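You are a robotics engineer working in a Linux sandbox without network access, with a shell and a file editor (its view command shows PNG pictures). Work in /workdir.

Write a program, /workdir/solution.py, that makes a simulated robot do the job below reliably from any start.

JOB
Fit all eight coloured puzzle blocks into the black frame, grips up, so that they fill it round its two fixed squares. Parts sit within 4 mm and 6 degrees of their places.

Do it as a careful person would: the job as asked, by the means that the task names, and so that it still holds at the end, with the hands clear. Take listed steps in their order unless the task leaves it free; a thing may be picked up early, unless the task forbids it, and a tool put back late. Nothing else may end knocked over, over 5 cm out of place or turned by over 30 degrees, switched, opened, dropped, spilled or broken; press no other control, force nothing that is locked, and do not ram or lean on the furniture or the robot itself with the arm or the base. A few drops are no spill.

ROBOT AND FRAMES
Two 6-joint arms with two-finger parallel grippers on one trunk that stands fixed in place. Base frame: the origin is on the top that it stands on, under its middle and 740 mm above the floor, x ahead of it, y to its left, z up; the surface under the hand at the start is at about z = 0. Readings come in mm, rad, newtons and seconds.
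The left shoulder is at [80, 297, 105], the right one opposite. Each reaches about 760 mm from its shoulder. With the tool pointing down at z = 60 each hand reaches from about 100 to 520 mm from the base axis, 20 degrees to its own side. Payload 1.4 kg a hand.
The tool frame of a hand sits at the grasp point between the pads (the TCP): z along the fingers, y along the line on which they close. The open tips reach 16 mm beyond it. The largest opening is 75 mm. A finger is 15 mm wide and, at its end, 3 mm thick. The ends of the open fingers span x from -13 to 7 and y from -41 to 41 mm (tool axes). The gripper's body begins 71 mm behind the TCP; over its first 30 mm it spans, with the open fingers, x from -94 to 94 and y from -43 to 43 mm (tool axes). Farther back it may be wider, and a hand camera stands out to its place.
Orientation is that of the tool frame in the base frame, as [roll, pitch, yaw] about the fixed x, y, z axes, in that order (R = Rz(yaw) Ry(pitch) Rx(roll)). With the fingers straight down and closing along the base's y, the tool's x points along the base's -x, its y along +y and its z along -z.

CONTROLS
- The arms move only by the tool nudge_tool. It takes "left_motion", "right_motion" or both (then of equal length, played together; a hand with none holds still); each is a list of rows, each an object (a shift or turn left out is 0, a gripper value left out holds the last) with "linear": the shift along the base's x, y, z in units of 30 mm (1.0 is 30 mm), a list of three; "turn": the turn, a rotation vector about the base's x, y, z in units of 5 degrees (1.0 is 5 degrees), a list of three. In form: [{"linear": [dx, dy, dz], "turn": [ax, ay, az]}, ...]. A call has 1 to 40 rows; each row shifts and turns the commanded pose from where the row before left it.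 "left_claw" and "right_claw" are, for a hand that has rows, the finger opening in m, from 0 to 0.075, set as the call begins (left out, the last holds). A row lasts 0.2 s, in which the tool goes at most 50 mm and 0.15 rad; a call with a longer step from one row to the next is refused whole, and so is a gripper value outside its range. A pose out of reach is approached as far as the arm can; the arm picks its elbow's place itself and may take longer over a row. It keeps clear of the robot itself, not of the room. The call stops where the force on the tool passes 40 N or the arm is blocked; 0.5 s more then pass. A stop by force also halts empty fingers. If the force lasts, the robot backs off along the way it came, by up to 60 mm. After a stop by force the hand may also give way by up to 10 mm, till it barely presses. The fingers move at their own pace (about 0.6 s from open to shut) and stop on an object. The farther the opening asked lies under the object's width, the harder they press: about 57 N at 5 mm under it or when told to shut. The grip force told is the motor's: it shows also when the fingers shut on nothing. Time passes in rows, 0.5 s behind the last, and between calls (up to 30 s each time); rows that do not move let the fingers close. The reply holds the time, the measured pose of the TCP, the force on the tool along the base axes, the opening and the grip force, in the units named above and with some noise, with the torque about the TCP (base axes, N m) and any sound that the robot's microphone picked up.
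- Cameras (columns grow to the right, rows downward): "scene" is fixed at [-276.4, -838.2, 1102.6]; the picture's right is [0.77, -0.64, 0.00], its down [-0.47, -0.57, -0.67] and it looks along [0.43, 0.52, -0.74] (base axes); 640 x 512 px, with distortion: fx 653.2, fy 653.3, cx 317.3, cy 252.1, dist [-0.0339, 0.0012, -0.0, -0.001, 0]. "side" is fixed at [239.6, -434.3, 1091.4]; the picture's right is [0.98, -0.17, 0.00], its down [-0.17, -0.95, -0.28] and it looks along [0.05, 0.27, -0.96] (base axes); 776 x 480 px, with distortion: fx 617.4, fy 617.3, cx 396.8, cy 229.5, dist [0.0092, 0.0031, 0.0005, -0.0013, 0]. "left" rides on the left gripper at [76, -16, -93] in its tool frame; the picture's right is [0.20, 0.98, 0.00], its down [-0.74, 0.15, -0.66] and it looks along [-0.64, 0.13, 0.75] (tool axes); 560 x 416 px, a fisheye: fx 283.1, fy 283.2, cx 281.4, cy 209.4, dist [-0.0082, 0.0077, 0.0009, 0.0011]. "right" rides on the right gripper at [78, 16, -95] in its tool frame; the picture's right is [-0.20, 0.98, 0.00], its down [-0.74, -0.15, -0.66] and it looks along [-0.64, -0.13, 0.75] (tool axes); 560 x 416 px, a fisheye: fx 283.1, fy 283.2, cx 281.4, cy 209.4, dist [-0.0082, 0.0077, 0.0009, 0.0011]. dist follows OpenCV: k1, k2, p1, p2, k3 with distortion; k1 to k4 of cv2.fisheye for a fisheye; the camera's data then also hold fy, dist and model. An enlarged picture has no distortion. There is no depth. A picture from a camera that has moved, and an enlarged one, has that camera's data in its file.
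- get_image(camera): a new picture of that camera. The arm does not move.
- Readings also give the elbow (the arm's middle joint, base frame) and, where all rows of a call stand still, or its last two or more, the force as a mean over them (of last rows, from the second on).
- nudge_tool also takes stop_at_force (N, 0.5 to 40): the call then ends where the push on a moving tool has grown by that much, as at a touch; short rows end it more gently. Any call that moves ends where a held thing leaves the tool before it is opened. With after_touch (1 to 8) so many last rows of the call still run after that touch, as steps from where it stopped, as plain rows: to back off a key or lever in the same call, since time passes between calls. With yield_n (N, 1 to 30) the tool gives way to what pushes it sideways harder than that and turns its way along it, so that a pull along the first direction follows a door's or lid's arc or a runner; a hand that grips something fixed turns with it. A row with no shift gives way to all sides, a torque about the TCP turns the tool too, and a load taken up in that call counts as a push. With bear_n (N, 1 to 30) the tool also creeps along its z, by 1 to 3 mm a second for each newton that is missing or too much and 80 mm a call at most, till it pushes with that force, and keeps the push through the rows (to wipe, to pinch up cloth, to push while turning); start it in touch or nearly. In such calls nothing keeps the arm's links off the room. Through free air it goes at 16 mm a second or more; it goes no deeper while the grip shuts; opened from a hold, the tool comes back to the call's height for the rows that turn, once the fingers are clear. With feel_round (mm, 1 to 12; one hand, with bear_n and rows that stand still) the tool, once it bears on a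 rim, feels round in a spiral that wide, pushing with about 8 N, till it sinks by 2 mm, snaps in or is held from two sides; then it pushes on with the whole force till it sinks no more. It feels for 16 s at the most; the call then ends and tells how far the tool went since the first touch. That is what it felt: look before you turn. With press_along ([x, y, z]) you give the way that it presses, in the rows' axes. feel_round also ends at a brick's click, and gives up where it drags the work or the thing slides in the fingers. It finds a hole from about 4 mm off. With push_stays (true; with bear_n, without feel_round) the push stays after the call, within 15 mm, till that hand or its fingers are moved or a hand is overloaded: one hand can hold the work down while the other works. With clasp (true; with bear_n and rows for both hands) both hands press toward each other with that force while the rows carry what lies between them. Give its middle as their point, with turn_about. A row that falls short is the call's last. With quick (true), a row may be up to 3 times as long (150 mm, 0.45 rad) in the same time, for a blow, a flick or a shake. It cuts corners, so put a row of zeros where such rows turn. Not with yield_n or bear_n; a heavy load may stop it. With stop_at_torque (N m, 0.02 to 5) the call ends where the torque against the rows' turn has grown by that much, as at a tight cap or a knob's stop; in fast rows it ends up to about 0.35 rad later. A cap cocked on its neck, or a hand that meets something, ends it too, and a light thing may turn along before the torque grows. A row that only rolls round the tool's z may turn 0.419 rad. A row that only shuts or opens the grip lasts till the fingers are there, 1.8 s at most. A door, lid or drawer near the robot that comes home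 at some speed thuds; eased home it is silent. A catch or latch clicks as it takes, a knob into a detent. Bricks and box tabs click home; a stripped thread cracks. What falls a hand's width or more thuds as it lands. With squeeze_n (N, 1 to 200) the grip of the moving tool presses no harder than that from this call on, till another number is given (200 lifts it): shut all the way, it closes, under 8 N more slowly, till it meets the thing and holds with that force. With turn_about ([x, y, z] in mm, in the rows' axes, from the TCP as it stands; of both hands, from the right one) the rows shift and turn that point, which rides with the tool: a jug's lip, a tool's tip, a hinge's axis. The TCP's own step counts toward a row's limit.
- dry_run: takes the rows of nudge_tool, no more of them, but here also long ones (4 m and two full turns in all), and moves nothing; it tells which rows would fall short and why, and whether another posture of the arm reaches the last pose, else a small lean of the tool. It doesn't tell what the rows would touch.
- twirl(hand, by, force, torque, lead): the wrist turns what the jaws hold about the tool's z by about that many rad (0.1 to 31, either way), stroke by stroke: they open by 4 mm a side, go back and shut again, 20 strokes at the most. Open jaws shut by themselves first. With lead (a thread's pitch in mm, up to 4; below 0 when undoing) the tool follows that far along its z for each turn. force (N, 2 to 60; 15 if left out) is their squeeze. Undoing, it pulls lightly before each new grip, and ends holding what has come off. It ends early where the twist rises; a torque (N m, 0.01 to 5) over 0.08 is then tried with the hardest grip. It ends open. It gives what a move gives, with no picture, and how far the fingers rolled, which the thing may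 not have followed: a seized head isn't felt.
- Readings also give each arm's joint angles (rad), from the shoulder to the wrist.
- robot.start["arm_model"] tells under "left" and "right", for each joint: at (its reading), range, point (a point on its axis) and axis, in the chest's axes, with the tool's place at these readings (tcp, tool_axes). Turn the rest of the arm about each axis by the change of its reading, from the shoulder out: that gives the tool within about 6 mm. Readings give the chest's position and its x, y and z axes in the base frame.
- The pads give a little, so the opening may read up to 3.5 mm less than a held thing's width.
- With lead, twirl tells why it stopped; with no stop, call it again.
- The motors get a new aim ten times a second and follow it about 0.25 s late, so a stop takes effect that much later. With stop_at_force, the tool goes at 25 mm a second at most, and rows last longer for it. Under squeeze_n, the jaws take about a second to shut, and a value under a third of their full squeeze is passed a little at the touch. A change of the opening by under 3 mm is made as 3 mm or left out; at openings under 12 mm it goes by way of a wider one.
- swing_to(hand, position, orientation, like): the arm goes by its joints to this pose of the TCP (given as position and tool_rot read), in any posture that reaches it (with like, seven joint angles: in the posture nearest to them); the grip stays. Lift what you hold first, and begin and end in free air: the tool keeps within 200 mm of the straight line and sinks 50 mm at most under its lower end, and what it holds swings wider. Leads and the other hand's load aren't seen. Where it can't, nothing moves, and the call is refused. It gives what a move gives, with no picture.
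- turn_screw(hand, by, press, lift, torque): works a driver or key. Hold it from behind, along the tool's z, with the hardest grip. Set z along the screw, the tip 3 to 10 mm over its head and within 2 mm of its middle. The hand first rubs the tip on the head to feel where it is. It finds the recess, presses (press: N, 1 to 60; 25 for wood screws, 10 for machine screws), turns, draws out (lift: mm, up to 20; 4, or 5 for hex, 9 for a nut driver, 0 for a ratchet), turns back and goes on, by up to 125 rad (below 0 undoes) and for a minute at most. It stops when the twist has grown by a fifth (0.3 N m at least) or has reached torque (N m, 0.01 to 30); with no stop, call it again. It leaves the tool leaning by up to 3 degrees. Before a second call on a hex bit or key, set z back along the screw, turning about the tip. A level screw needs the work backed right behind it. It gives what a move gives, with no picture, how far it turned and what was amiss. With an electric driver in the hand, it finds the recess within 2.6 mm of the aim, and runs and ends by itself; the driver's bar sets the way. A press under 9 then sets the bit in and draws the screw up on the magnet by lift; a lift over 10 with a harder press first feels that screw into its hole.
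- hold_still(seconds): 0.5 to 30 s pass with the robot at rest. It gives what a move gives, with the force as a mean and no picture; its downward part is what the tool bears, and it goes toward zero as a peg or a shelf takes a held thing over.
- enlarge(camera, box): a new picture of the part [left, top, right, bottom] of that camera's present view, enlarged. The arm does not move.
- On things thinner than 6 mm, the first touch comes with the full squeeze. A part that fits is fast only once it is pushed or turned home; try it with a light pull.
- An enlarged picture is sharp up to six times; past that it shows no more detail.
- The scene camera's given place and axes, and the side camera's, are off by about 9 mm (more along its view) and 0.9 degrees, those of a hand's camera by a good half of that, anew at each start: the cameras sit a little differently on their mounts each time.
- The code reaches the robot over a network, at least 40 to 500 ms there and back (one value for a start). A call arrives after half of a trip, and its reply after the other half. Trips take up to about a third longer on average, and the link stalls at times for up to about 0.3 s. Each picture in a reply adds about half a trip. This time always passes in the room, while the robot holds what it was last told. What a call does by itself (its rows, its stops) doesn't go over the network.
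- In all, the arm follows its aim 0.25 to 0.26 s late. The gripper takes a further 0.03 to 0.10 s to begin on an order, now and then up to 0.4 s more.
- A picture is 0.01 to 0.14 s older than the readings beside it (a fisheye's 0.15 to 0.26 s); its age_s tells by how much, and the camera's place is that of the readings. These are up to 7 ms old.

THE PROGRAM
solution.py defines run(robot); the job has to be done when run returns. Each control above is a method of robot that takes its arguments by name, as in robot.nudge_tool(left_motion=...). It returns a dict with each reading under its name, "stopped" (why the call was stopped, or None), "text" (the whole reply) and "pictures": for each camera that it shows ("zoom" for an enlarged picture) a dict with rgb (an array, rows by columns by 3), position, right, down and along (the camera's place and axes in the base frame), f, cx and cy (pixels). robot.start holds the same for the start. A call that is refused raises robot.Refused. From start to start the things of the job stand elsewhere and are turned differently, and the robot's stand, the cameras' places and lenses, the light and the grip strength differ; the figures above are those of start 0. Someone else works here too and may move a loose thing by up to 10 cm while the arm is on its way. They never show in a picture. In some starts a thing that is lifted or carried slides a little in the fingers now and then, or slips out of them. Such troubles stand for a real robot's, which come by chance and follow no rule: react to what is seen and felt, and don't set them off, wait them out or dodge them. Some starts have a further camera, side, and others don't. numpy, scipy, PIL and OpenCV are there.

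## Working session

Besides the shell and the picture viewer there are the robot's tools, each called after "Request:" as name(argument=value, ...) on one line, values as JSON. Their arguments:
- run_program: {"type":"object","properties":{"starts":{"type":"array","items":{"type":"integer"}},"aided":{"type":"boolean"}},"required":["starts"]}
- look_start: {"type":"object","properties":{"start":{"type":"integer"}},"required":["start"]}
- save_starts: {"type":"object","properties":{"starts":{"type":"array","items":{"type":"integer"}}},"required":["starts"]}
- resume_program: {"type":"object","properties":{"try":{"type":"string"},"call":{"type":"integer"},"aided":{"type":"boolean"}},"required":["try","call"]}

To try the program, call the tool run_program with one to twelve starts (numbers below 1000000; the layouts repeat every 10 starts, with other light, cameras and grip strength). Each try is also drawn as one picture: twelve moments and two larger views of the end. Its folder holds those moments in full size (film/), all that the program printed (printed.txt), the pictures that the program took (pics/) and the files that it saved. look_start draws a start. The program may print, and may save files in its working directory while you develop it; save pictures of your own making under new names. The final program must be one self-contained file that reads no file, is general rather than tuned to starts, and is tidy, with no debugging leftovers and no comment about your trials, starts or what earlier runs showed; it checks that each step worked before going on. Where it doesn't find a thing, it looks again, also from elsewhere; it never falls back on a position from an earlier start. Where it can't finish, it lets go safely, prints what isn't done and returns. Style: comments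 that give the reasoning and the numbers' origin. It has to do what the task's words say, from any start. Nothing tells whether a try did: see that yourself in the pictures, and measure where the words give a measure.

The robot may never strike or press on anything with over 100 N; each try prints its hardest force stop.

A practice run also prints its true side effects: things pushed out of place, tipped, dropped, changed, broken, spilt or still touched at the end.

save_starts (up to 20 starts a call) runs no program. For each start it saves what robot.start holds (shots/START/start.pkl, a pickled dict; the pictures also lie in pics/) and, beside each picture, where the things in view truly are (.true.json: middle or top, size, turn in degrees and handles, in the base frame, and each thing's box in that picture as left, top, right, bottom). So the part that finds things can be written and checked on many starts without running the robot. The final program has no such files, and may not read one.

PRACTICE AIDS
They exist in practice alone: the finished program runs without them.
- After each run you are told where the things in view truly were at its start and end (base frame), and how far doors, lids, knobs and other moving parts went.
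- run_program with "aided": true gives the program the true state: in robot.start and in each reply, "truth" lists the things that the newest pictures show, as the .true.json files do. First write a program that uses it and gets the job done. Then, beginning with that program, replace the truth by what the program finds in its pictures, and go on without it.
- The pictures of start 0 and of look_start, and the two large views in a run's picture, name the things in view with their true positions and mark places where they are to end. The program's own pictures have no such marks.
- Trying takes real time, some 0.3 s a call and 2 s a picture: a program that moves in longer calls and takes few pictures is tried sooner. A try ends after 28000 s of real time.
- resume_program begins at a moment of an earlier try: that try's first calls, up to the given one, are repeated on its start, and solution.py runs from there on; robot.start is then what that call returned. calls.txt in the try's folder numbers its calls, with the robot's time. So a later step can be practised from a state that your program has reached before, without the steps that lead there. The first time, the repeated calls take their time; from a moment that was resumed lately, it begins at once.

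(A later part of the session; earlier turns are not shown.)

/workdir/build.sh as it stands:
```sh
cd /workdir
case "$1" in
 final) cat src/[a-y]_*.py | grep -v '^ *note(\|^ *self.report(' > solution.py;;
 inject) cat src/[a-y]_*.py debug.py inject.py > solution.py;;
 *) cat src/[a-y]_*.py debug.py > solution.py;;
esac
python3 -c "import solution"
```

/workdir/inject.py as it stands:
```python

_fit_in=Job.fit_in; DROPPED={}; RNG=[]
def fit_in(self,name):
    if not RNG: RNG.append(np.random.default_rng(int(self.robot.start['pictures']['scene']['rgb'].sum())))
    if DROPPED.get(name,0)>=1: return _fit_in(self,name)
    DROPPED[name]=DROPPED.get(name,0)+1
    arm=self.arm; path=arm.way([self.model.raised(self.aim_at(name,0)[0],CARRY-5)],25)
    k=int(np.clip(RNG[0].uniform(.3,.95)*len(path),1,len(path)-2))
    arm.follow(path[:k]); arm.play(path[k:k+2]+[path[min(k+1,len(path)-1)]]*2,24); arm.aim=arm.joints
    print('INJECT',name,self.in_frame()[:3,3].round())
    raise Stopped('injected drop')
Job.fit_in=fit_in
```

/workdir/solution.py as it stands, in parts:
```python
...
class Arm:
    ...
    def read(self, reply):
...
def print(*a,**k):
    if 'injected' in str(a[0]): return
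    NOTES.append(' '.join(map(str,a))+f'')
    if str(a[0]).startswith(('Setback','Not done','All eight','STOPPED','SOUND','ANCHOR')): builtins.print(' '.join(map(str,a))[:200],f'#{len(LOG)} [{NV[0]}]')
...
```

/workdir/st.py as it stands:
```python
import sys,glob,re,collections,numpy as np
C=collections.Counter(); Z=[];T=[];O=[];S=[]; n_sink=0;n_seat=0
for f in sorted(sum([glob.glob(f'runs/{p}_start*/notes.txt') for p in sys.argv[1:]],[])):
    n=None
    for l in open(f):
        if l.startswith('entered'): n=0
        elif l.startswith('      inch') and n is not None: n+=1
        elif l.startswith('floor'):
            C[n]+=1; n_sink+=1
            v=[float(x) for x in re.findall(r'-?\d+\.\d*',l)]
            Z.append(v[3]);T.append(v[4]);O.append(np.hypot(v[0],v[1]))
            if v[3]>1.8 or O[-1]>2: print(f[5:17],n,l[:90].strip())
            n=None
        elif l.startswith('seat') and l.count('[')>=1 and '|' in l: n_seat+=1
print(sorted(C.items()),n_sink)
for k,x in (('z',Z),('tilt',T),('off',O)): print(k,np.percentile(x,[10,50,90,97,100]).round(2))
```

```bash
cd /workdir && python3 st.py 048; grep -v "      dry\|      inch\|^TEXT\|      go" runs/048_start285/notes.txt | sed -n '/^seat purple/,/^seat orange/p' | cut -c1-190 | head -70
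```

```text
048_start260 0 floor green [-0.77 -1.09  0.11] z 10.93 tilt 1.21 target [-0.33 -0.23 -0.43] 0.05 #347
048_start268 0 floor white [-0.63 -1.62 -0.23] z 10.87 tilt 0.47 target [-0.58 -0.49 -0.16] -0.30 #410
[(0, 2), (4, 6), (5, 30), (6, 37), (7, 13), (8, 3), (9, 6), (12, 1)] 98
z [ 0.05  0.27  0.61  0.96 10.93]
tilt [0.18 0.51 0.81 1.01 1.21]
off [0.23 0.46 0.96 1.29 1.74]
seat purple 0.94 0.05 0.17 | pur [-0.29  0.13 -0.01] #47
   [13] inspect 0.94 ora 0.94/109
   [14] close ora 0.85/141
rough [   0.61    2.89   31.84  100.16 -123.68   21.29] 12.60 24.00 [1.44 0.   2.25 1.16 1.62 0.17] #133
BLOCK orange [  82.85 -158.4     8.31    0.13   -0.13   -0.06] False 24.00 [1.44 0.   2.25 1.16 1.62 0.17] #133
   [15] close ora 0.87/158
take 34.70 [1.96 1.31 3.91 0.34 0.66 0.23] #135
rough [   4.19    0.     31.34   -0.   -147.24   -0.  ] 12.60 32.00 [ 0.74 -0.19  2.49  1.08  1.19  0.71] #200
BLOCK orange [  81.51 -155.81   10.77    0.12   -0.13   -0.05] False 32.00 [ 0.74 -0.19  2.49  1.08  1.19  0.71] #200
   [16] close ora 0.91/139
take 34.70 [7.13 2.21 4.29 1.29 1.   0.31] #202
rough [   0.67    1.51   32.16   90.   -138.59   12.65] 12.60 16.00 [ 1.41 -0.16  2.34  1.08  1.58  0.33] #290
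BLOCK orange [  73.88 -153.83    8.99    0.13   -0.12   -0.06] False 16.00 [ 1.41 -0.16  2.34  1.08  1.58  0.33] #290
   [17] close ora 0.87/141
take 34.70 [2.99 5.68 0.01 1.45 0.3  0.4 ] #292
rough [   0.3     0.13   32.3    35.61 -167.53    2.49] 12.60 8.00 [ 1.2  -0.45  2.5   1.02  1.56  0.83] #367
BLOCK orange [  81.19 -155.7     9.15    0.12   -0.14   -0.05] False 8.00 [ 1.2  -0.45  2.5   1.02  1.56  0.83] #367
   [18] close ora 0.88/171
take 34.70 [0.82 1.15 2.04 0.1  0.63 0.6 ] #369
rough [ -0.71  -0.71  32.25 -68.53 165.44   0.  ] 12.60 0.00 [ 1.4  -0.49  2.52  0.98  1.68  0.67] #467
BLOCK orange [  79.69 -155.92    6.44    0.12   -0.13   -0.06] False 0.00 [ 1.4  -0.49  2.52  0.98  1.68  0.67] #467
   [19] close ora 0.88/226
take 34.70 [2.64 0.1  0.19 0.23 1.06 0.54] #469
   [20] close ora 0.86/204
take 7 [0.79 1.79 0.08 0.15 0.18 0.01] #473
at grip [-0.26  0.25 -0.06  1.19  1.6  -0.25] #477
gripped 17.10 #478
STOPPED 479 stopped in row 9 (right hand): the held thing left the tool; the commanded pose is now the measured one
Setback with the orange block: stopped in row 9 (right hand): the held thing left the tool; the commanded pose is now the measured one
   [21] inspect 0.65 fra 0.90/195
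   [22] close fra 0.88/360
   [23] inspect 0.97 ora 0.97/114
   [24] close ora 0.93/161
rough [   0.61    2.89   31.84  100.16 -123.68   21.29] 12.60 24.00 [ 1.43 -0.01  2.26  1.15  1.62  0.21] #565
BLOCK orange [  82.28 -157.86    8.2     0.14   -0.14   -0.11] False 24.00 [ 1.43 -0.01  2.26  1.15  1.62  0.21] #565
   [25] close ora 0.90/155
take 34.70 [1.98 1.25 3.75 0.42 0.73 0.97] #567
   [26] close ora 0.86/161
take 7 [1.1  0.9  0.09 0.3  0.13 0.06] #571
at grip [-0.41  0.26  0.43  0.41  1.43  0.01] #575
gripped 12.10 #576
   [27] close ora 0.93/113
held [ -0.22  -0.81  -0.35   0.37  -0.38 -12.87] #578
   [28] inspect 0.95 ora 0.95/152
   [29] close ora 0.90/166
BLOCK orange [ 204.04 -133.88    9.05   -0.04    0.01   -0.5 ] True 0.00 [ 0.69 -0.05  2.22  1.01  1.58  1.18] #596
   [30] close ora 0.88/179
take 34.70 [2.76 0.47 0.57 0.41 0.73 0.08] #598
   [31] close ora 0.86/188
take 7 [0.65 1.91 1.19 0.51 0.13 0.27] #602
at grip [-0.03  0.    0.6   1.25  0.88 -0.01] #608
gripped 12.10 #609
   [32] close ora 0.82/146
held [ 0.69 -0.56  0.   -0.76  0.02  0.18] #611
   [33] sight fra 0.94/273 pur 0.64/100 ora 0.93/111
   [34] sight fra 0.98/195 pur 0.71/95 ora 0.91/142
   [35] sight fra 0.95/151 pur 0.71/93 ora 0.89/128
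gate [ 0.   12.69  0.    0.68  3.73  6.05] orange [-0.31 -1.2   0.32] z 13.10 tilt 1.79 target [-0.13 -0.04 -0.2 ] 0.59 #618
   [36] sight fra 0.94/149 pur 0.66/93 ora 0.90/136
gate [ 0.   13.37  0.    0.79  5.4   4.77] orange [-1.1   0.06 -0.31] z 13.58 tilt 1.92 target [-0.13 -0.04 -0.19] 0.59 #627
   [37] sight fra 0.93/151 pur 0.72/93 ora 0.91/128
gate [ 0.   13.43  0.    0.69  0.94  0.02] orange [-0.31 -0.67 -0.03] z 13.47 tilt 1.87 target [-0.13 -0.05 -0.19] 0.59 #630
entered orange [ 0.36  0.44 -0.04] z 6.88 tilt 0.87 target [-0.13 -0.05 -0.19] 0.59 #633
   [38] sight fra 0.94/172 pur 0.79/94 ora 0.87/118
floor orange [ 0.16  0.21 -0.04] z 0.27 tilt 0.52 target [-0.13 -0.09 -0.17] 0.60 #639
   [39] sight fra 0.94/290 pur 0.75/146 ora 0.98/122
seat orange 0.98 -0.09 0.27 | pur [-0.25  0.09 -0.2 ] ora [ 0.07 -0.09 -0.05] #642
seat purple 0.83 -0.40 0.18 | pur [-0.93  0.01  0.14] #985
seat orange 0.93 0.30 0.19 | ora [ 0.04  0.12 -0.53] #985
```

```bash
cd /workdir && rm -rf src_v11 && cp -r src src_v11 && sh build.sh final && wc -l solution.py && awk 'length>120{print "long: "FNR": "length}' solution.py; grep -n "note(\|report\|open(\|pickle\|truth\|import " solution.py; grep -n -i "trial\|\bruns\?\b\|start [0-9]\|earlier\|debug\|TODO\|layout" solution.py; python3 - <<'E'
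import ast,re,collections
src=open('solution.py').read(); t=ast.parse(src)
names=set()
for n in ast.walk(t):
    if isinstance(n,(ast.FunctionDef,ast.ClassDef)): names.add(n.name)
    if isinstance(n,ast.Name) and isinstance(n.ctx,ast.Store): names.add(n.id)
    if isinstance(n,ast.Attribute) and isinstance(n.ctx,ast.Store): names.add(n.attr)
    if isinstance(n,ast.arg): names.add(n.arg)
loads=collections.Counter([n.id for n in ast.walk(t) if isinstance(n,ast.Name) and isinstance(n.ctx,ast.Load)]+[n.attr for n in ast.walk(t) if isinstance(n,ast.Attribute) and isinstance(n.ctx,ast.Load)])
print('never read:',sorted(n for n in names if not loads[n]))
for f in ast.walk(t):
    if isinstance(f,ast.FunctionDef):
        st={n.id for n in ast.walk(f) if isinstance(n,ast.Name) and isinstance(n.ctx,ast.Store)}|{a.arg for a in f.args.args}
        ld={n.id for n in ast.walk(f) if isinstance(n,ast.Name) and isinstance(n.ctx,ast.Load)}
        u=st-ld-{'_','self'}
        if u: print(f.name,u)
E
grep -n -B2 -A1 '^$' solution.py | head -0; python3 - <<'E'
import re
L=open('/workdir/solution.py').read().split('\n')
for i in range(len(L)-3):
    if L[i]==L[i+1]==L[i+2]=='': print('3 blanks',i)
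for i,l in enumerate(L):
    if l!=l.rstrip(): print('trail',i)
    if l.startswith(('def ','class ')) and L[i-1]=='' and L[i-2]!='': print('1 blank',i,l)
E
```

```text
1579 solution.py
18:import contextlib
19:import copy
20:import itertools
22:import cv2
23:import numpy as np
24:from scipy.optimize import least_squares
25:from scipy.spatial import cKDTree
26:from scipy.spatial.transform import Rotation
364:    are run side by side from scattered poses. The slopes are scaled to the pose's spread."""
571:# The trunk stands 300 mm from the arm's base, at a bearing of 1.7. By the robot's dry runs, the hand at that height
726:        """Runs through joint aims, a row each, or several where one would be too long."""
744:        """How far the aims have to run ahead of a path of postures."""
792:        """Whether the way through some poses is clear of the robot itself. Near its parts, a dry run tells."""
797:            self.grip(opening)  # a dry run takes the fingers as they stand
1024:    # Where the grip is too near the robot, the fingers span a run of cells, with their tips 2.5 mm over the table.
1026:        run = [tuple(cell + step * way) in SHAPES[name] for step in range(-1, 5)]
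1027:        count = run.index(False, 1) - 1
1028:        if not run[0] and count <= 3:
1064:        self.site = self.puzzle = None  # the frame's pose and its layout
1578:def run(robot):
never read: ['_', '__init__']
```

```bash
cd /workdir && cp solution.py final_v3.py && md5sum solution.py
```

```text
6fc9312e0b02f62bbd2011a109ce307d  solution.py
```

Request:
run_program(starts=[300,301,302,303,304,305,306,307,308,309,310,315])

```text
start 300: the program ran to its end; ended at 865 s after 494 calls; force stops 0; side effects: none; picture: runs/049_start300/film.png
truly, at the start (base frame, mm): puzzle block middle [173.0, 62.0, 19.0], turned -70.0 degrees; puzzle block middle [469.0, -132.0, 22.0], turned 59.0 degrees; puzzle block middle [319.0, -368.0, 22.0], turned -107.0 degrees; puzzle block middle [93.0, -161.0, 21.0], turned 99.0 degrees; puzzle block middle [588.0, -319.0, 22.0], turned -7.0 degrees; puzzle block middle [406.0, -385.0, 22.0], turned -137.0 degrees; puzzle block middle [291.0, 15.0, 22.0], turned -53.0 degrees; puzzle block middle [632.0, -471.0, 20.0], turned 18.0 degrees; puzzle frame middle [378.0, -237.0, 16.0], turned -45.0 degrees; puzzle board middle [378.0, -237.0, 7.0], turned -45.0 degrees; orange t-shirt middle [307.0, 210.0, 35.0], its own corners (two of the hem, then the upper outer ends) [[247.0, 164.0, 2.0], [295.0, 227.0, 2.0], [392.0, 148.0, 1.0], [209.0, 229.0, 1.0]], the middle of its top edge [412.0, 229.0, 2.0], 17% lying open; green t-shirt middle [828.0, -309.0, 38.0], its own corners (two of the hem, then the upper outer ends) [[884.0, -333.0, 2.0], [820.0, -321.0, 1.0], [771.0, -227.0, 1.0], [852.0, -259.0, 1.0]], the middle of its top edge [812.0, -285.0, 64.0], 16% lying open
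truly, at the end (base frame, mm): puzzle block middle [358.0, -187.0, 27.0], turned -45.0 degrees; puzzle block middle [387.0, -202.0, 27.0], turned 135.0 degrees; puzzle block middle [422.0, -223.0, 27.0], turned -45.0 degrees; puzzle block middle [436.0, -251.0, 27.0], turned -45.0 degrees; puzzle block middle [345.0, -216.0, 27.0], turned -45.0 degrees; puzzle block middle [373.0, -258.0, 27.0], turned -45.0 degrees; puzzle block middle [386.0, -287.0, 27.0], turned -45.0 degrees; puzzle block middle [345.0, -258.0, 27.0], turned -46.0 degrees; puzzle frame middle [379.0, -237.0, 16.0], turned -45.0 degrees; puzzle board middle [378.0, -237.0, 7.0], turned -45.0 degrees; orange t-shirt middle [307.0, 210.0, 35.0], its own corners (two of the hem, then the upper outer ends) [[247.0, 164.0, 2.0], [295.0, 227.0, 2.0], [392.0, 148.0, 1.0], [209.0, 229.0, 1.0]], the middle of its top edge [412.0, 229.0, 2.0], 17% lying open
Setback with the green block: stopped in row 12 (right hand): the held thing left the tool; the commanded pose is now the measured one
Setback with the teal block: stopped in row 12 (right hand): the held thing left the tool; the commanded pose is now the measured one
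All eight blocks are in the frame.

start 301: the program ran to its end; ended at 1109 s after 575 calls; force stops 0; side effects: none; picture: runs/049_start301/film.png
truly, at the start (base frame, mm): puzzle block middle [285.0, 23.0, 22.0], turned -8.0 degrees; puzzle block middle [500.0, -103.0, 22.0], turned -103.0 degrees; puzzle block middle [389.0, -353.0, 22.0], turned 138.0 degrees; puzzle block middle [193.0, -50.0, 22.0], turned 106.0 degrees; puzzle block middle [600.0, -222.0, 22.0], turned 113.0 degrees; puzzle block middle [515.0, -422.0, 22.0], turned 135.0 degrees; puzzle block middle [222.0, -224.0, 20.0], turned 135.0 degrees; puzzle block middle [677.0, -408.0, 22.0], turned 52.0 degrees; orange t-shirt middle [342.0, 246.0, 35.0], its own corners (two of the hem, then the upper outer ends) [[283.0, 199.0, 2.0], [330.0, 263.0, 2.0], [427.0, 183.0, 1.0], [244.0, 264.0, 1.0]], the middle of its top edge [449.0, 266.0, 2.0], 18% lying open; puzzle frame middle [414.0, -202.0, 16.0], turned -45.0 degrees; puzzle board middle [414.0, -202.0, 7.0], turned -45.0 degrees
truly, at the end (base frame, mm): puzzle block middle [393.0, -151.0, 27.0], turned -45.0 degrees; puzzle block middle [422.0, -166.0, 27.0], turned -45.0 degrees; puzzle block middle [457.0, -186.0, 27.0], turned -45.0 degrees; puzzle block middle [471.0, -215.0, 27.0], turned -45.0 degrees; puzzle block middle [380.0, -179.0, 27.0], turned -45.0 degrees; puzzle block middle [408.0, -222.0, 27.0], turned -45.0 degrees; puzzle block middle [421.0, -250.0, 27.0], turned -45.0 degrees; puzzle block middle [380.0, -221.0, 27.0], turned -45.0 degrees; puzzle frame middle [414.0, -201.0, 16.0], turned -45.0 degrees; orange t-shirt middle [342.0, 246.0, 35.0], its own corners (two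 of the hem, then the upper outer ends) [[283.0, 199.0, 2.0], [330.0, 263.0, 2.0], [427.0, 183.0, 1.0], [244.0, 264.0, 1.0]], the middle of its top edge [449.0, 266.0, 2.0], 18% lying open; puzzle board middle [414.0, -202.0, 7.0], turned -45.0 degrees
Setback with the white block: it is no longer where it was
Setback with the teal block: it is not as it should be in the fingers
Setback with the teal block: stopped in row 13 (right hand): the held thing left the tool; the commanded pose is now the measured one
All eight blocks are in the frame.

start 302: the program ran to its end; ended at 930 s after 463 calls; force stops 0; side effects: none; picture: runs/049_start302/film.png
truly, at the start (base frame, mm): puzzle block middle [187.0, 63.0, 20.0], turned -89.0 degrees; puzzle block middle [463.0, -63.0, 22.0], turned -57.0 degrees; puzzle block middle [617.0, -471.0, 22.0], turned -171.0 degrees; puzzle block middle [231.0, -24.0, 22.0], turned 53.0 degrees; puzzle block middle [606.0, -305.0, 22.0], turned -129.0 degrees; puzzle block middle [553.0, -382.0, 22.0], turned -167.0 degrees; puzzle block middle [175.0, -94.0, 22.0], turned -39.0 degrees; puzzle block middle [369.0, -367.0, 20.0], turned -50.0 degrees; orange t-shirt middle [342.0, 246.0, 34.0], its own corners (two of the hem, then the upper outer ends) [[283.0, 199.0, 2.0], [330.0, 263.0, 2.0], [427.0, 183.0, 1.0], [244.0, 264.0, 1.0]], the middle of its top edge [449.0, 266.0, 2.0], 18% lying open; puzzle frame middle [414.0, -202.0, 16.0], turned -45.0 degrees; puzzle board middle [414.0, -202.0, 7.0], turned -45.0 degrees
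truly, at the end (base frame, mm): puzzle block middle [393.0, -151.0, 27.0], turned -45.0 degrees; puzzle block middle [421.0, -166.0, 27.0], turned 135.0 degrees; puzzle block middle [457.0, -187.0, 27.0], turned -45.0 degrees; puzzle block middle [471.0, -216.0, 27.0], turned -45.0 degrees; puzzle block middle [379.0, -180.0, 27.0], turned -44.0 degrees; puzzle block middle [408.0, -222.0, 27.0], turned -46.0 degrees; puzzle block middle [422.0, -251.0, 27.0], turned -45.0 degrees; puzzle block middle [380.0, -223.0, 27.0], turned -45.0 degrees; puzzle frame middle [414.0, -201.0, 16.0], turned -45.0 degrees; orange t-shirt middle [342.0, 246.0, 34.0], its own corners (two of the hem, then the upper outer ends) [[283.0, 199.0, 2.0], [330.0, 263.0, 2.0], [427.0, 183.0, 1.0], [244.0, 264.0, 1.0]], the middle of its top edge [449.0, 266.0, 2.0], 18% lying open; puzzle board middle [414.0, -202.0, 7.0], turned -45.0 degrees
All eight blocks are in the frame.

start 303: the program ran to its end; ended at 828 s after 435 calls; force stops 0; side effects: none; picture: runs/049_start303/film.png
truly, at the start (base frame, mm): puzzle block middle [361.0, 164.0, 20.0], turned -172.0 degrees; puzzle block middle [401.0, -45.0, 22.0], turned 95.0 degrees; puzzle block middle [258.0, -390.0, 22.0], turned 167.0 degrees; puzzle block middle [290.0, 140.0, 22.0], turned 101.0 degrees; puzzle block middle [291.0, -51.0, 22.0], turned 171.0 degrees; puzzle block middle [291.0, -489.0, 22.0], turned -120.0 degrees; puzzle block middle [156.0, -177.0, 22.0], turned -22.0 degrees; puzzle block middle [405.0, -493.0, 22.0], turned 69.0 degrees; puzzle frame middle [300.0, -185.0, 16.0], turned -90.0 degrees; puzzle board middle [300.0, -185.0, 7.0], turned -90.0 degrees; orange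 t-shirt middle [566.0, 181.0, 35.0], its own corners (two of the hem, then the upper outer ends) [[491.0, 191.0, 2.0], [569.0, 202.0, 2.0], [582.0, 77.0, 1.0], [510.0, 264.0, 1.0]], the middle of its top edge [653.0, 121.0, 2.0], 17% lying open; green t-shirt middle [567.0, -554.0, 38.0], its own corners (two of the hem, then the upper outer ends) [[589.0, -611.0, 2.0], [553.0, -556.0, 1.0], [585.0, -456.0, 1.0], [620.0, -536.0, 1.0]], the middle of its top edge [572.0, -526.0, 64.0], 16% lying open
truly, at the end (base frame, mm): puzzle block middle [321.0, -134.0, 27.0], turned -90.0 degrees; puzzle block middle [331.0, -164.0, 27.0], turned -90.0 degrees; puzzle block middle [341.0, -204.0, 27.0], turned -90.0 degrees; puzzle block middle [331.0, -235.0, 27.0], turned -90.0 degrees; puzzle block middle [291.0, -144.0, 27.0], turned -90.0 degrees; puzzle block middle [281.0, -194.0, 27.0], turned -90.0 degrees; puzzle block middle [271.0, -225.0, 27.0], turned -89.0 degrees; puzzle block middle [261.0, -174.0, 27.0], turned -90.0 degrees; puzzle frame middle [301.0, -185.0, 16.0], turned -90.0 degrees; puzzle board middle [300.0, -185.0, 7.0], turned -90.0 degrees; orange t-shirt middle [566.0, 181.0, 35.0], its own corners (two of the hem, then the upper outer ends) [[491.0, 191.0, 2.0], [569.0, 202.0, 2.0], [582.0, 77.0, 1.0], [510.0, 264.0, 1.0]], the middle of its top edge [653.0, 121.0, 2.0], 17% lying open
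All eight blocks are in the frame.

start 304: the program ran to its end; ended at 1028 s after 542 calls; force stops 0; side effects: none; picture: runs/049_start304/film.png
truly, at the start (base frame, mm): puzzle block middle [184.0, 59.0, 20.0], turned 53.0 degrees; puzzle block middle [382.0, 3.0, 22.0], turned -74.0 degrees; puzzle block middle [592.0, -463.0, 22.0], turned 173.0 degrees; puzzle block middle [242.0, -12.0, 22.0], turned -87.0 degrees; puzzle block middle [553.0, -118.0, 18.0], turned 24.0 degrees; puzzle block middle [422.0, -428.0, 19.0], turned -58.0 degrees; puzzle block middle [240.0, -172.0, 22.0], turned 163.0 degrees; puzzle block middle [712.0, -353.0, 22.0], turned 17.0 degrees; orange t-shirt middle [342.0, 246.0, 34.0], its own corners (two of the hem, then the upper outer ends) [[283.0, 199.0, 2.0], [330.0, 263.0, 2.0], [427.0, 183.0, 1.0], [244.0, 264.0, 1.0]], the middle of its top edge [449.0, 266.0, 2.0], 18% lying open; puzzle frame middle [414.0, -202.0, 16.0], turned -45.0 degrees; puzzle board middle [414.0, -202.0, 7.0], turned -45.0 degrees
truly, at the end (base frame, mm): puzzle block middle [392.0, -152.0, 27.0], turned -45.0 degrees; puzzle block middle [420.0, -165.0, 27.0], turned 135.0 degrees; puzzle block middle [455.0, -187.0, 27.0], turned -45.0 degrees; puzzle block middle [470.0, -216.0, 27.0], turned -45.0 degrees; puzzle block middle [378.0, -180.0, 27.0], turned -44.0 degrees; puzzle block middle [406.0, -222.0, 27.0], turned -45.0 degrees; puzzle block middle [420.0, -251.0, 27.0], turned -45.0 degrees; puzzle block middle [378.0, -222.0, 27.0], turned -45.0 degrees; puzzle frame middle [414.0, -201.0, 16.0], turned -45.0 degrees; orange t-shirt middle [342.0, 246.0, 34.0], its own corners (two of the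 hem, then the upper outer ends) [[283.0, 199.0, 2.0], [330.0, 263.0, 2.0], [427.0, 183.0, 1.0], [244.0, 264.0, 1.0]], the middle of its top edge [449.0, 266.0, 2.0], 18% lying open; puzzle board middle [414.0, -202.0, 7.0], turned -45.0 degrees
All eight blocks are in the frame.

start 305: the program ran to its end; ended at 1002 s after 534 calls; force stops 0; side effects: none; picture: runs/049_start305/film.png
truly, at the start (base frame, mm): puzzle block middle [193.0, -18.0, 22.0], turned 66.0 degrees; puzzle block middle [484.0, -158.0, 22.0], turned -9.0 degrees; puzzle block middle [537.0, -400.0, 22.0], turned -137.0 degrees; puzzle block middle [72.0, -140.0, 21.0], turned -94.0 degrees; puzzle block middle [563.0, -236.0, 22.0], turned -65.0 degrees; puzzle block middle [557.0, -488.0, 22.0], turned -1.0 degrees; puzzle block middle [208.0, -247.0, 22.0], turned -69.0 degrees; puzzle block middle [626.0, -320.0, 22.0], turned 109.0 degrees; orange t-shirt middle [307.0, 210.0, 35.0], its own corners (two of the hem, then the upper outer ends) [[247.0, 164.0, 2.0], [295.0, 227.0, 2.0], [392.0, 148.0, 1.0], [209.0, 229.0, 1.0]], the middle of its top edge [412.0, 229.0, 2.0], 17% lying open; puzzle frame middle [378.0, -237.0, 16.0], turned -45.0 degrees; puzzle board middle [378.0, -237.0, 7.0], turned -45.0 degrees
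truly, at the end (base frame, mm): puzzle block middle [358.0, -188.0, 27.0], turned -45.0 degrees; puzzle block middle [386.0, -201.0, 27.0], turned 135.0 degrees; puzzle block middle [422.0, -223.0, 27.0], turned -45.0 degrees; puzzle block middle [435.0, -251.0, 27.0], turned -45.0 degrees; puzzle block middle [344.0, -216.0, 27.0], turned -45.0 degrees; puzzle block middle [372.0, -259.0, 27.0], turned -45.0 degrees; puzzle block middle [386.0, -287.0, 27.0], turned -45.0 degrees; puzzle block middle [343.0, -258.0, 27.0], turned -45.0 degrees; puzzle frame middle [378.0, -237.0, 16.0], turned -45.0 degrees; puzzle board middle [378.0, -237.0, 7.0], turned -45.0 degrees; orange t-shirt middle [307.0, 210.0, 35.0], its own corners (two of the hem, then the upper outer ends) [[247.0, 164.0, 2.0], [295.0, 227.0, 2.0], [392.0, 148.0, 1.0], [209.0, 229.0, 1.0]], the middle of its top edge [412.0, 229.0, 2.0], 17% lying open
Setback with the orange block: it is no longer where it was
All eight blocks are in the frame.

start 306: the program ran to its end; ended at 906 s after 496 calls; force stops 0; side effects: none; picture: runs/049_start306/film.png
truly, at the start (base frame, mm): puzzle block middle [157.0, 27.0, 21.0], turned -26.0 degrees; puzzle block middle [385.0, -23.0, 22.0], turned 158.0 degrees; puzzle block middle [508.0, -384.0, 22.0], turned 22.0 degrees; puzzle block middle [122.0, -88.0, 22.0], turned 120.0 degrees; puzzle block middle [582.0, -170.0, 22.0], turned -5.0 degrees; puzzle block middle [562.0, -435.0, 22.0], turned 45.0 degrees; puzzle block middle [303.0, 25.0, 22.0], turned -108.0 degrees; puzzle block middle [666.0, -311.0, 22.0], turned -79.0 degrees; orange t-shirt middle [341.0, 247.0, 34.0], its own corners (two of the hem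, then the upper outer ends) [[283.0, 199.0, 2.0], [330.0, 263.0, 2.0], [427.0, 183.0, 1.0], [244.0, 264.0, 1.0]], the middle of its top edge [449.0, 267.0, 2.0], 18% lying open; puzzle frame middle [414.0, -202.0, 16.0], turned -45.0 degrees; puzzle board middle [414.0, -202.0, 7.0], turned -45.0 degrees
truly, at the end (base frame, mm): puzzle block middle [393.0, -151.0, 27.0], turned -45.0 degrees; puzzle block middle [421.0, -165.0, 27.0], turned -45.0 degrees; puzzle block middle [456.0, -186.0, 27.0], turned -45.0 degrees; puzzle block middle [470.0, -215.0, 27.0], turned -45.0 degrees; puzzle block middle [379.0, -179.0, 27.0], turned -45.0 degrees; puzzle block middle [407.0, -221.0, 27.0], turned -45.0 degrees; puzzle block middle [421.0, -250.0, 27.0], turned -45.0 degrees; puzzle block middle [379.0, -221.0, 27.0], turned -44.0 degrees; puzzle frame middle [414.0, -201.0, 16.0], turned -45.0 degrees; orange t-shirt middle [341.0, 247.0, 34.0], its own corners (two of the hem, then the upper outer ends) [[283.0, 199.0, 2.0], [330.0, 263.0, 2.0], [427.0, 183.0, 1.0], [244.0, 264.0, 1.0]], the middle of its top edge [449.0, 267.0, 2.0], 18% lying open; puzzle board middle [414.0, -202.0, 7.0], turned -45.0 degrees
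All eight blocks are in the frame.

start 307: the program ran to its end; ended at 839 s after 448 calls; force stops 0; side effects: none; picture: runs/049_start307/film.png
truly, at the start (base frame, mm): puzzle block middle [204.0, 107.0, 18.0], turned 65.0 degrees; puzzle block middle [330.0, -42.0, 22.0], turned 154.0 degrees; puzzle block middle [512.0, -378.0, 22.0], turned 83.0 degrees; puzzle block middle [223.0, 4.0, 22.0], turned -58.0 degrees; puzzle block middle [576.0, -247.0, 22.0], turned 40.0 degrees; puzzle block middle [300.0, -280.0, 22.0], turned 89.0 degrees; puzzle block middle [224.0, -155.0, 22.0], turned 133.0 degrees; puzzle block middle [666.0, -290.0, 22.0], turned 170.0 degrees; orange t-shirt middle [342.0, 246.0, 35.0], its own corners (two of the hem, then the upper outer ends) [[283.0, 199.0, 2.0], [330.0, 263.0, 2.0], [427.0, 183.0, 1.0], [244.0, 264.0, 1.0]], the middle of its top edge [449.0, 266.0, 2.0], 17% lying open; puzzle frame middle [414.0, -202.0, 16.0], turned -45.0 degrees; puzzle board middle [414.0, -202.0, 7.0], turned -45.0 degrees
truly, at the end (base frame, mm): puzzle block middle [392.0, -151.0, 27.0], turned -44.0 degrees; puzzle block middle [420.0, -165.0, 27.0], turned -45.0 degrees; puzzle block middle [456.0, -187.0, 27.0], turned -46.0 degrees; puzzle block middle [470.0, -216.0, 27.0], turned -45.0 degrees; puzzle block middle [379.0, -179.0, 27.0], turned -45.0 degrees; puzzle block middle [407.0, -222.0, 27.0], turned -45.0 degrees; puzzle block middle [420.0, -251.0, 27.0], turned -45.0 degrees; puzzle block middle [379.0, -221.0, 27.0], turned -45.0 degrees; puzzle frame middle [414.0, -201.0, 16.0], turned -45.0 degrees; orange t-shirt middle [342.0, 246.0, 35.0], its own corners (two of the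 hem, then the upper outer ends) [[283.0, 199.0, 2.0], [330.0, 263.0, 2.0], [427.0, 183.0, 1.0], [244.0, 264.0, 1.0]], the middle of its top edge [449.0, 266.0, 2.0], 17% lying open; puzzle board middle [414.0, -202.0, 7.0], turned -45.0 degrees
All eight blocks are in the frame.

start 308: the program ran to its end; ended at 890 s after 457 calls; force stops 0; side effects: none; picture: runs/049_start308/film.png
truly, at the start (base frame, mm): puzzle block middle [156.0, 32.0, 22.0], turned -57.0 degrees; puzzle block middle [344.0, -22.0, 22.0], turned -122.0 degrees; puzzle block middle [255.0, -315.0, 22.0], turned 69.0 degrees; puzzle block middle [125.0, -73.0, 22.0], turned -149.0 degrees; puzzle block middle [474.0, -136.0, 22.0], turned 10.0 degrees; puzzle block middle [549.0, -417.0, 22.0], turned 81.0 degrees; puzzle block middle [197.0, -180.0, 22.0], turned 100.0 degrees; puzzle block middle [355.0, -400.0, 22.0], turned 136.0 degrees; puzzle frame middle [378.0, -237.0, 16.0], turned -45.0 degrees; puzzle board middle [378.0, -237.0, 7.0], turned -45.0 degrees; orange t-shirt middle [307.0, 210.0, 35.0], its own corners (two of the hem, then the upper outer ends) [[247.0, 164.0, 2.0], [295.0, 227.0, 2.0], [392.0, 148.0, 1.0], [209.0, 229.0, 1.0]], the middle of its top edge [412.0, 229.0, 2.0], 17% lying open; green t-shirt middle [828.0, -309.0, 38.0], its own corners (two of the hem, then the upper outer ends) [[884.0, -333.0, 2.0], [820.0, -321.0, 1.0], [771.0, -227.0, 1.0], [852.0, -259.0, 1.0]], the middle of its top edge [812.0, -285.0, 64.0], 16% lying open
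truly, at the end (base frame, mm): puzzle block middle [359.0, -187.0, 27.0], turned -45.0 degrees; puzzle block middle [387.0, -201.0, 27.0], turned -45.0 degrees; puzzle block middle [422.0, -223.0, 27.0], turned -45.0 degrees; puzzle block middle [436.0, -251.0, 27.0], turned -46.0 degrees; puzzle block middle [345.0, -215.0, 27.0], turned -45.0 degrees; puzzle block middle [373.0, -258.0, 27.0], turned -45.0 degrees; puzzle block middle [387.0, -287.0, 27.0], turned -45.0 degrees; puzzle block middle [345.0, -257.0, 27.0], turned -45.0 degrees; puzzle frame middle [379.0, -237.0, 16.0], turned -45.0 degrees; puzzle board middle [378.0, -237.0, 7.0], turned -45.0 degrees; orange t-shirt middle [307.0, 210.0, 35.0], its own corners (two of the hem, then the upper outer ends) [[247.0, 164.0, 2.0], [295.0, 227.0, 2.0], [392.0, 148.0, 1.0], [209.0, 229.0, 1.0]], the middle of its top edge [412.0, 229.0, 2.0], 17% lying open
All eight blocks are in the frame.

start 309: the program ran to its end; ended at 1164 s after 537 calls; force stops 0; side effects: none; picture: runs/049_start309/film.png
truly, at the start (base frame, mm): puzzle block middle [207.0, -59.0, 22.0], turned 69.0 degrees; puzzle block middle [381.0, 12.0, 22.0], turned 123.0 degrees; puzzle block middle [639.0, -301.0, 22.0], turned -88.0 degrees; puzzle block middle [156.0, 35.0, 19.0], turned 49.0 degrees; puzzle block middle [537.0, -260.0, 22.0], turned 149.0 degrees; puzzle block middle [571.0, -363.0, 22.0], turned -138.0 degrees; puzzle block middle [276.0, 59.0, 22.0], turned -55.0 degrees; puzzle block middle [343.0, -279.0, 22.0], turned -50.0 degrees; orange t-shirt middle [342.0, 246.0, 34.0], its own corners (two of the hem, then the upper outer ends) [[283.0, 199.0, 2.0], [330.0,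 263.0, 2.0], [427.0, 183.0, 1.0], [244.0, 264.0, 1.0]], the middle of its top edge [449.0, 266.0, 2.0], 18% lying open; puzzle frame middle [414.0, -202.0, 16.0], turned -45.0 degrees; puzzle board middle [414.0, -202.0, 7.0], turned -45.0 degrees
truly, at the end (base frame, mm): puzzle block middle [393.0, -151.0, 27.0], turned -45.0 degrees; puzzle block middle [421.0, -165.0, 27.0], turned -45.0 degrees; puzzle block middle [457.0, -187.0, 27.0], turned -45.0 degrees; puzzle block middle [472.0, -216.0, 27.0], turned -45.0 degrees; puzzle block middle [380.0, -179.0, 27.0], turned -44.0 degrees; puzzle block middle [409.0, -223.0, 27.0], turned -45.0 degrees; puzzle block middle [422.0, -251.0, 27.0], turned -45.0 degrees; puzzle block middle [380.0, -223.0, 27.0], turned -45.0 degrees; puzzle frame middle [414.0, -201.0, 16.0], turned -45.0 degrees; orange t-shirt middle [342.0, 246.0, 34.0], its own corners (two of the hem, then the upper outer ends) [[283.0, 199.0, 2.0], [330.0, 263.0, 2.0], [427.0, 183.0, 1.0], [244.0, 264.0, 1.0]], the middle of its top edge [449.0, 266.0, 2.0], 18% lying open; puzzle board middle [414.0, -202.0, 7.0], turned -45.0 degrees
Setback with the red block: stopped in row 15 (right hand): the held thing left the tool; the commanded pose is now the measured one
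Setback with the green block: the fingers do not get to it
All eight blocks are in the frame.

start 310: the program ran to its end; ended at 963 s after 559 calls; force stops 0; side effects: none; picture: runs/049_start310/film.png
truly, at the start (base frame, mm): puzzle block middle [173.0, 62.0, 19.0], turned -70.0 degrees; puzzle block middle [469.0, -132.0, 22.0], turned 59.0 degrees; puzzle block middle [319.0, -368.0, 22.0], turned -107.0 degrees; puzzle block middle [93.0, -161.0, 21.0], turned 99.0 degrees; puzzle block middle [588.0, -319.0, 22.0], turned -7.0 degrees; puzzle block middle [406.0, -385.0, 22.0], turned -137.0 degrees; puzzle block middle [291.0, 15.0, 22.0], turned -53.0 degrees; puzzle block middle [632.0, -471.0, 20.0], turned 18.0 degrees; puzzle frame middle [378.0, -237.0, 16.0], turned -45.0 degrees; puzzle board middle [378.0, -237.0, 7.0], turned -45.0 degrees; orange t-shirt middle [307.0, 210.0, 35.0], its own corners (two of the hem, then the upper outer ends) [[247.0, 164.0, 2.0], [295.0, 227.0, 2.0], [392.0, 148.0, 1.0], [209.0, 229.0, 1.0]], the middle of its top edge [412.0, 229.0, 2.0], 17% lying open; green t-shirt middle [828.0, -309.0, 38.0], its own corners (two of the hem, then the upper outer ends) [[884.0, -333.0, 2.0], [820.0, -321.0, 1.0], [771.0, -227.0, 1.0], [852.0, -259.0, 1.0]], the middle of its top edge [812.0, -285.0, 64.0], 16% lying open
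truly, at the end (base frame, mm): puzzle block middle [358.0, -187.0, 27.0], turned -45.0 degrees; puzzle block middle [386.0, -201.0, 27.0], turned 136.0 degrees; puzzle block middle [421.0, -222.0, 27.0], turned -46.0 degrees; puzzle block middle [435.0, -251.0, 27.0], turned -45.0 degrees; puzzle block middle [344.0, -216.0, 27.0], turned -45.0 degrees; puzzle block middle [373.0, -258.0, 27.0], turned -46.0 degrees; puzzle block middle [386.0, -287.0, 27.0], turned -45.0 degrees; puzzle block middle [344.0, -259.0, 27.0], turned -45.0 degrees; puzzle frame middle [378.0, -237.0, 16.0], turned -45.0 degrees; puzzle board middle [378.0, -237.0, 7.0], turned -45.0 degrees; orange t-shirt middle [307.0, 210.0, 35.0], its own corners (two of the hem, then the upper outer ends) [[247.0, 164.0, 2.0], [295.0, 227.0, 2.0], [392.0, 148.0, 1.0], [209.0, 229.0, 1.0]], the middle of its top edge [412.0, 229.0, 2.0], 17% lying open
Setback with the orange block: the robot itself is in the arm's way
All eight blocks are in the frame.

start 315: the program ran to its end; ended at 913 s after 709 calls; force stops 0; side effects: none; picture: runs/049_start315/film.png
truly, at the start (base frame, mm): puzzle block middle [193.0, -18.0, 22.0], turned 66.0 degrees; puzzle block middle [484.0, -158.0, 22.0], turned -9.0 degrees; puzzle block middle [537.0, -400.0, 22.0], turned -137.0 degrees; puzzle block middle [72.0, -140.0, 21.0], turned -94.0 degrees; puzzle block middle [563.0, -236.0, 22.0], turned -65.0 degrees; puzzle block middle [557.0, -488.0, 22.0], turned -1.0 degrees; puzzle block middle [208.0, -247.0, 22.0], turned -69.0 degrees; puzzle block middle [626.0, -320.0, 22.0], turned 109.0 degrees; orange t-shirt middle [307.0, 210.0, 35.0], its own corners (two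 of the hem, then the upper outer ends) [[247.0, 164.0, 2.0], [295.0, 227.0, 2.0], [392.0, 148.0, 1.0], [209.0, 229.0, 1.0]], the middle of its top edge [412.0, 229.0, 2.0], 17% lying open; puzzle frame middle [378.0, -237.0, 16.0], turned -45.0 degrees; puzzle board middle [378.0, -237.0, 7.0], turned -45.0 degrees
truly, at the end (base frame, mm): puzzle block middle [357.0, -187.0, 27.0], turned -45.0 degrees; puzzle block middle [386.0, -201.0, 27.0], turned 135.0 degrees; puzzle block middle [421.0, -222.0, 27.0], turned -45.0 degrees; puzzle block middle [435.0, -251.0, 27.0], turned -45.0 degrees; puzzle block middle [344.0, -215.0, 27.0], turned -45.0 degrees; puzzle block middle [372.0, -258.0, 27.0], turned -46.0 degrees; puzzle block middle [386.0, -287.0, 27.0], turned -45.0 degrees; puzzle block middle [344.0, -258.0, 27.0], turned -45.0 degrees; puzzle frame middle [378.0, -237.0, 16.0], turned -45.0 degrees; puzzle board middle [378.0, -237.0, 7.0], turned -45.0 degrees; orange t-shirt middle [307.0, 210.0, 35.0], its own corners (two of the hem, then the upper outer ends) [[247.0, 164.0, 2.0], [295.0, 227.0, 2.0], [392.0, 148.0, 1.0], [209.0, 229.0, 1.0]], the middle of its top edge [412.0, 229.0, 2.0], 17% lying open
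Setback with the red block: stopped in row 9 (right hand): the held thing left the tool; the commanded pose is now the measured one
All eight blocks are in the frame.
```

View /workdir/runs/049_start301/film.png

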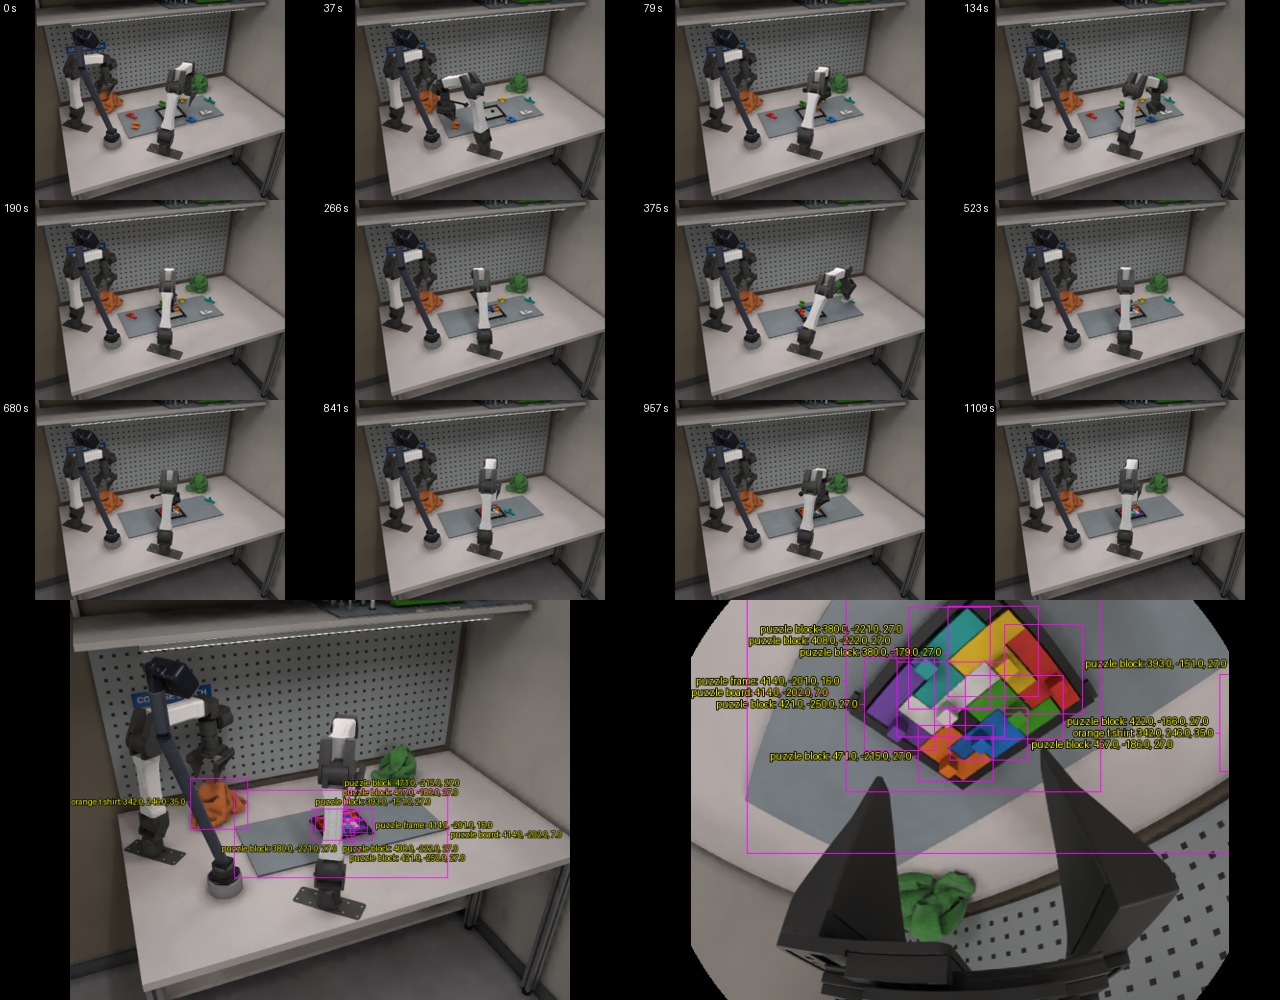

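```bash
cd /workdir && ls runs/049_start301 runs/049_start301/pics | head -24; for s in 300 301 309 310 315; do echo == $s; cat runs/049_start$s/printed.txt | cut -c1-110; grep -v "nudge_tool$\|enlarge$\|get_image$\|dry_run$\|swing_to$" runs/049_start$s/calls.txt | head; done; echo; grep -l "left the tool" runs/0[2-4]*/printed.txt | tr '\n' ' '
```

```text
runs/049_start301:
calls.txt
film
film.png
pics
printed.txt
solution.py

runs/049_start301/pics:
000_left.json
000_left.png
000_right.json
000_right.png
000_scene.json
000_scene.png
000_side.json
000_side.png
005_zoom.json
005_zoom.png
009_zoom.json
009_zoom.png
010_scene.json
010_scene.png
012_right.json
== 300
Setback with the green block: stopped in row 12 (right hand): the held thing left the tool; the commanded pose
Setback with the teal block: stopped in row 12 (right hand): the held thing left the tool; the commanded pose 
All eight blocks are in the frame.
== 301
Setback with the white block: it is no longer where it was
Setback with the teal block: it is not as it should be in the fingers
Setback with the teal block: stopped in row 13 (right hand): the held thing left the tool; the commanded pose 
All eight blocks are in the frame.
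== 309
Setback with the red block: stopped in row 15 (right hand): the held thing left the tool; the commanded pose i
Setback with the green block: the fingers do not get to it
All eight blocks are in the frame.
== 310
Setback with the orange block: the robot itself is in the arm's way
All eight blocks are in the frame.
== 315
Setback with the red block: stopped in row 9 (right hand): the held thing left the tool; the commanded pose is
All eight blocks are in the frame.

runs/020_start29/printed.txt runs/021_start33/printed.txt runs/022_start59/printed.txt runs/023_start108/printed.txt runs/028_start44/printed.txt runs/030_start41/printed.txt runs/030_start43/printed.txt runs/030_start44/printed.txt runs/031_start70/printed.txt runs/031_start79/printed.txt runs/035_start203/printed.txt runs/035_start213/printed.txt runs/046_start255/printed.txt runs/046_start256/printed.txt runs/048_start285/printed.txt runs/049_start300/printed.txt runs/049_start301/printed.txt runs/049_start309/printed.txt runs/049_start315/printed.txt 
```

```bash
cd /workdir && python3 - <<'E'
import cv2,glob,tools,os
def sheet(run,sel,out):
    fs=sorted(glob.glob(f'runs/{run}/pics/*.png'),key=lambda f:int(os.path.basename(f).split('_')[0]))
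    print(len(fs)); fs=fs[sel]; ims=[]
    for f in fs:
        im=cv2.imread(f)[...,::-1]; s=300/max(im.shape[:2]); im=cv2.resize(im,None,fx=s,fy=s,interpolation=cv2.INTER_AREA).copy()
        cv2.putText(im,os.path.basename(f)[:-4],(3,14),0,.5,(255,255,0),1); ims.append(im)
    tools.sheet(ims,6,out)
sheet('049_start301',slice(-42,-6),'view/a.png')
sheet('049_start309',slice(30,66),'view/b.png')
E
```

```text
138
126
```

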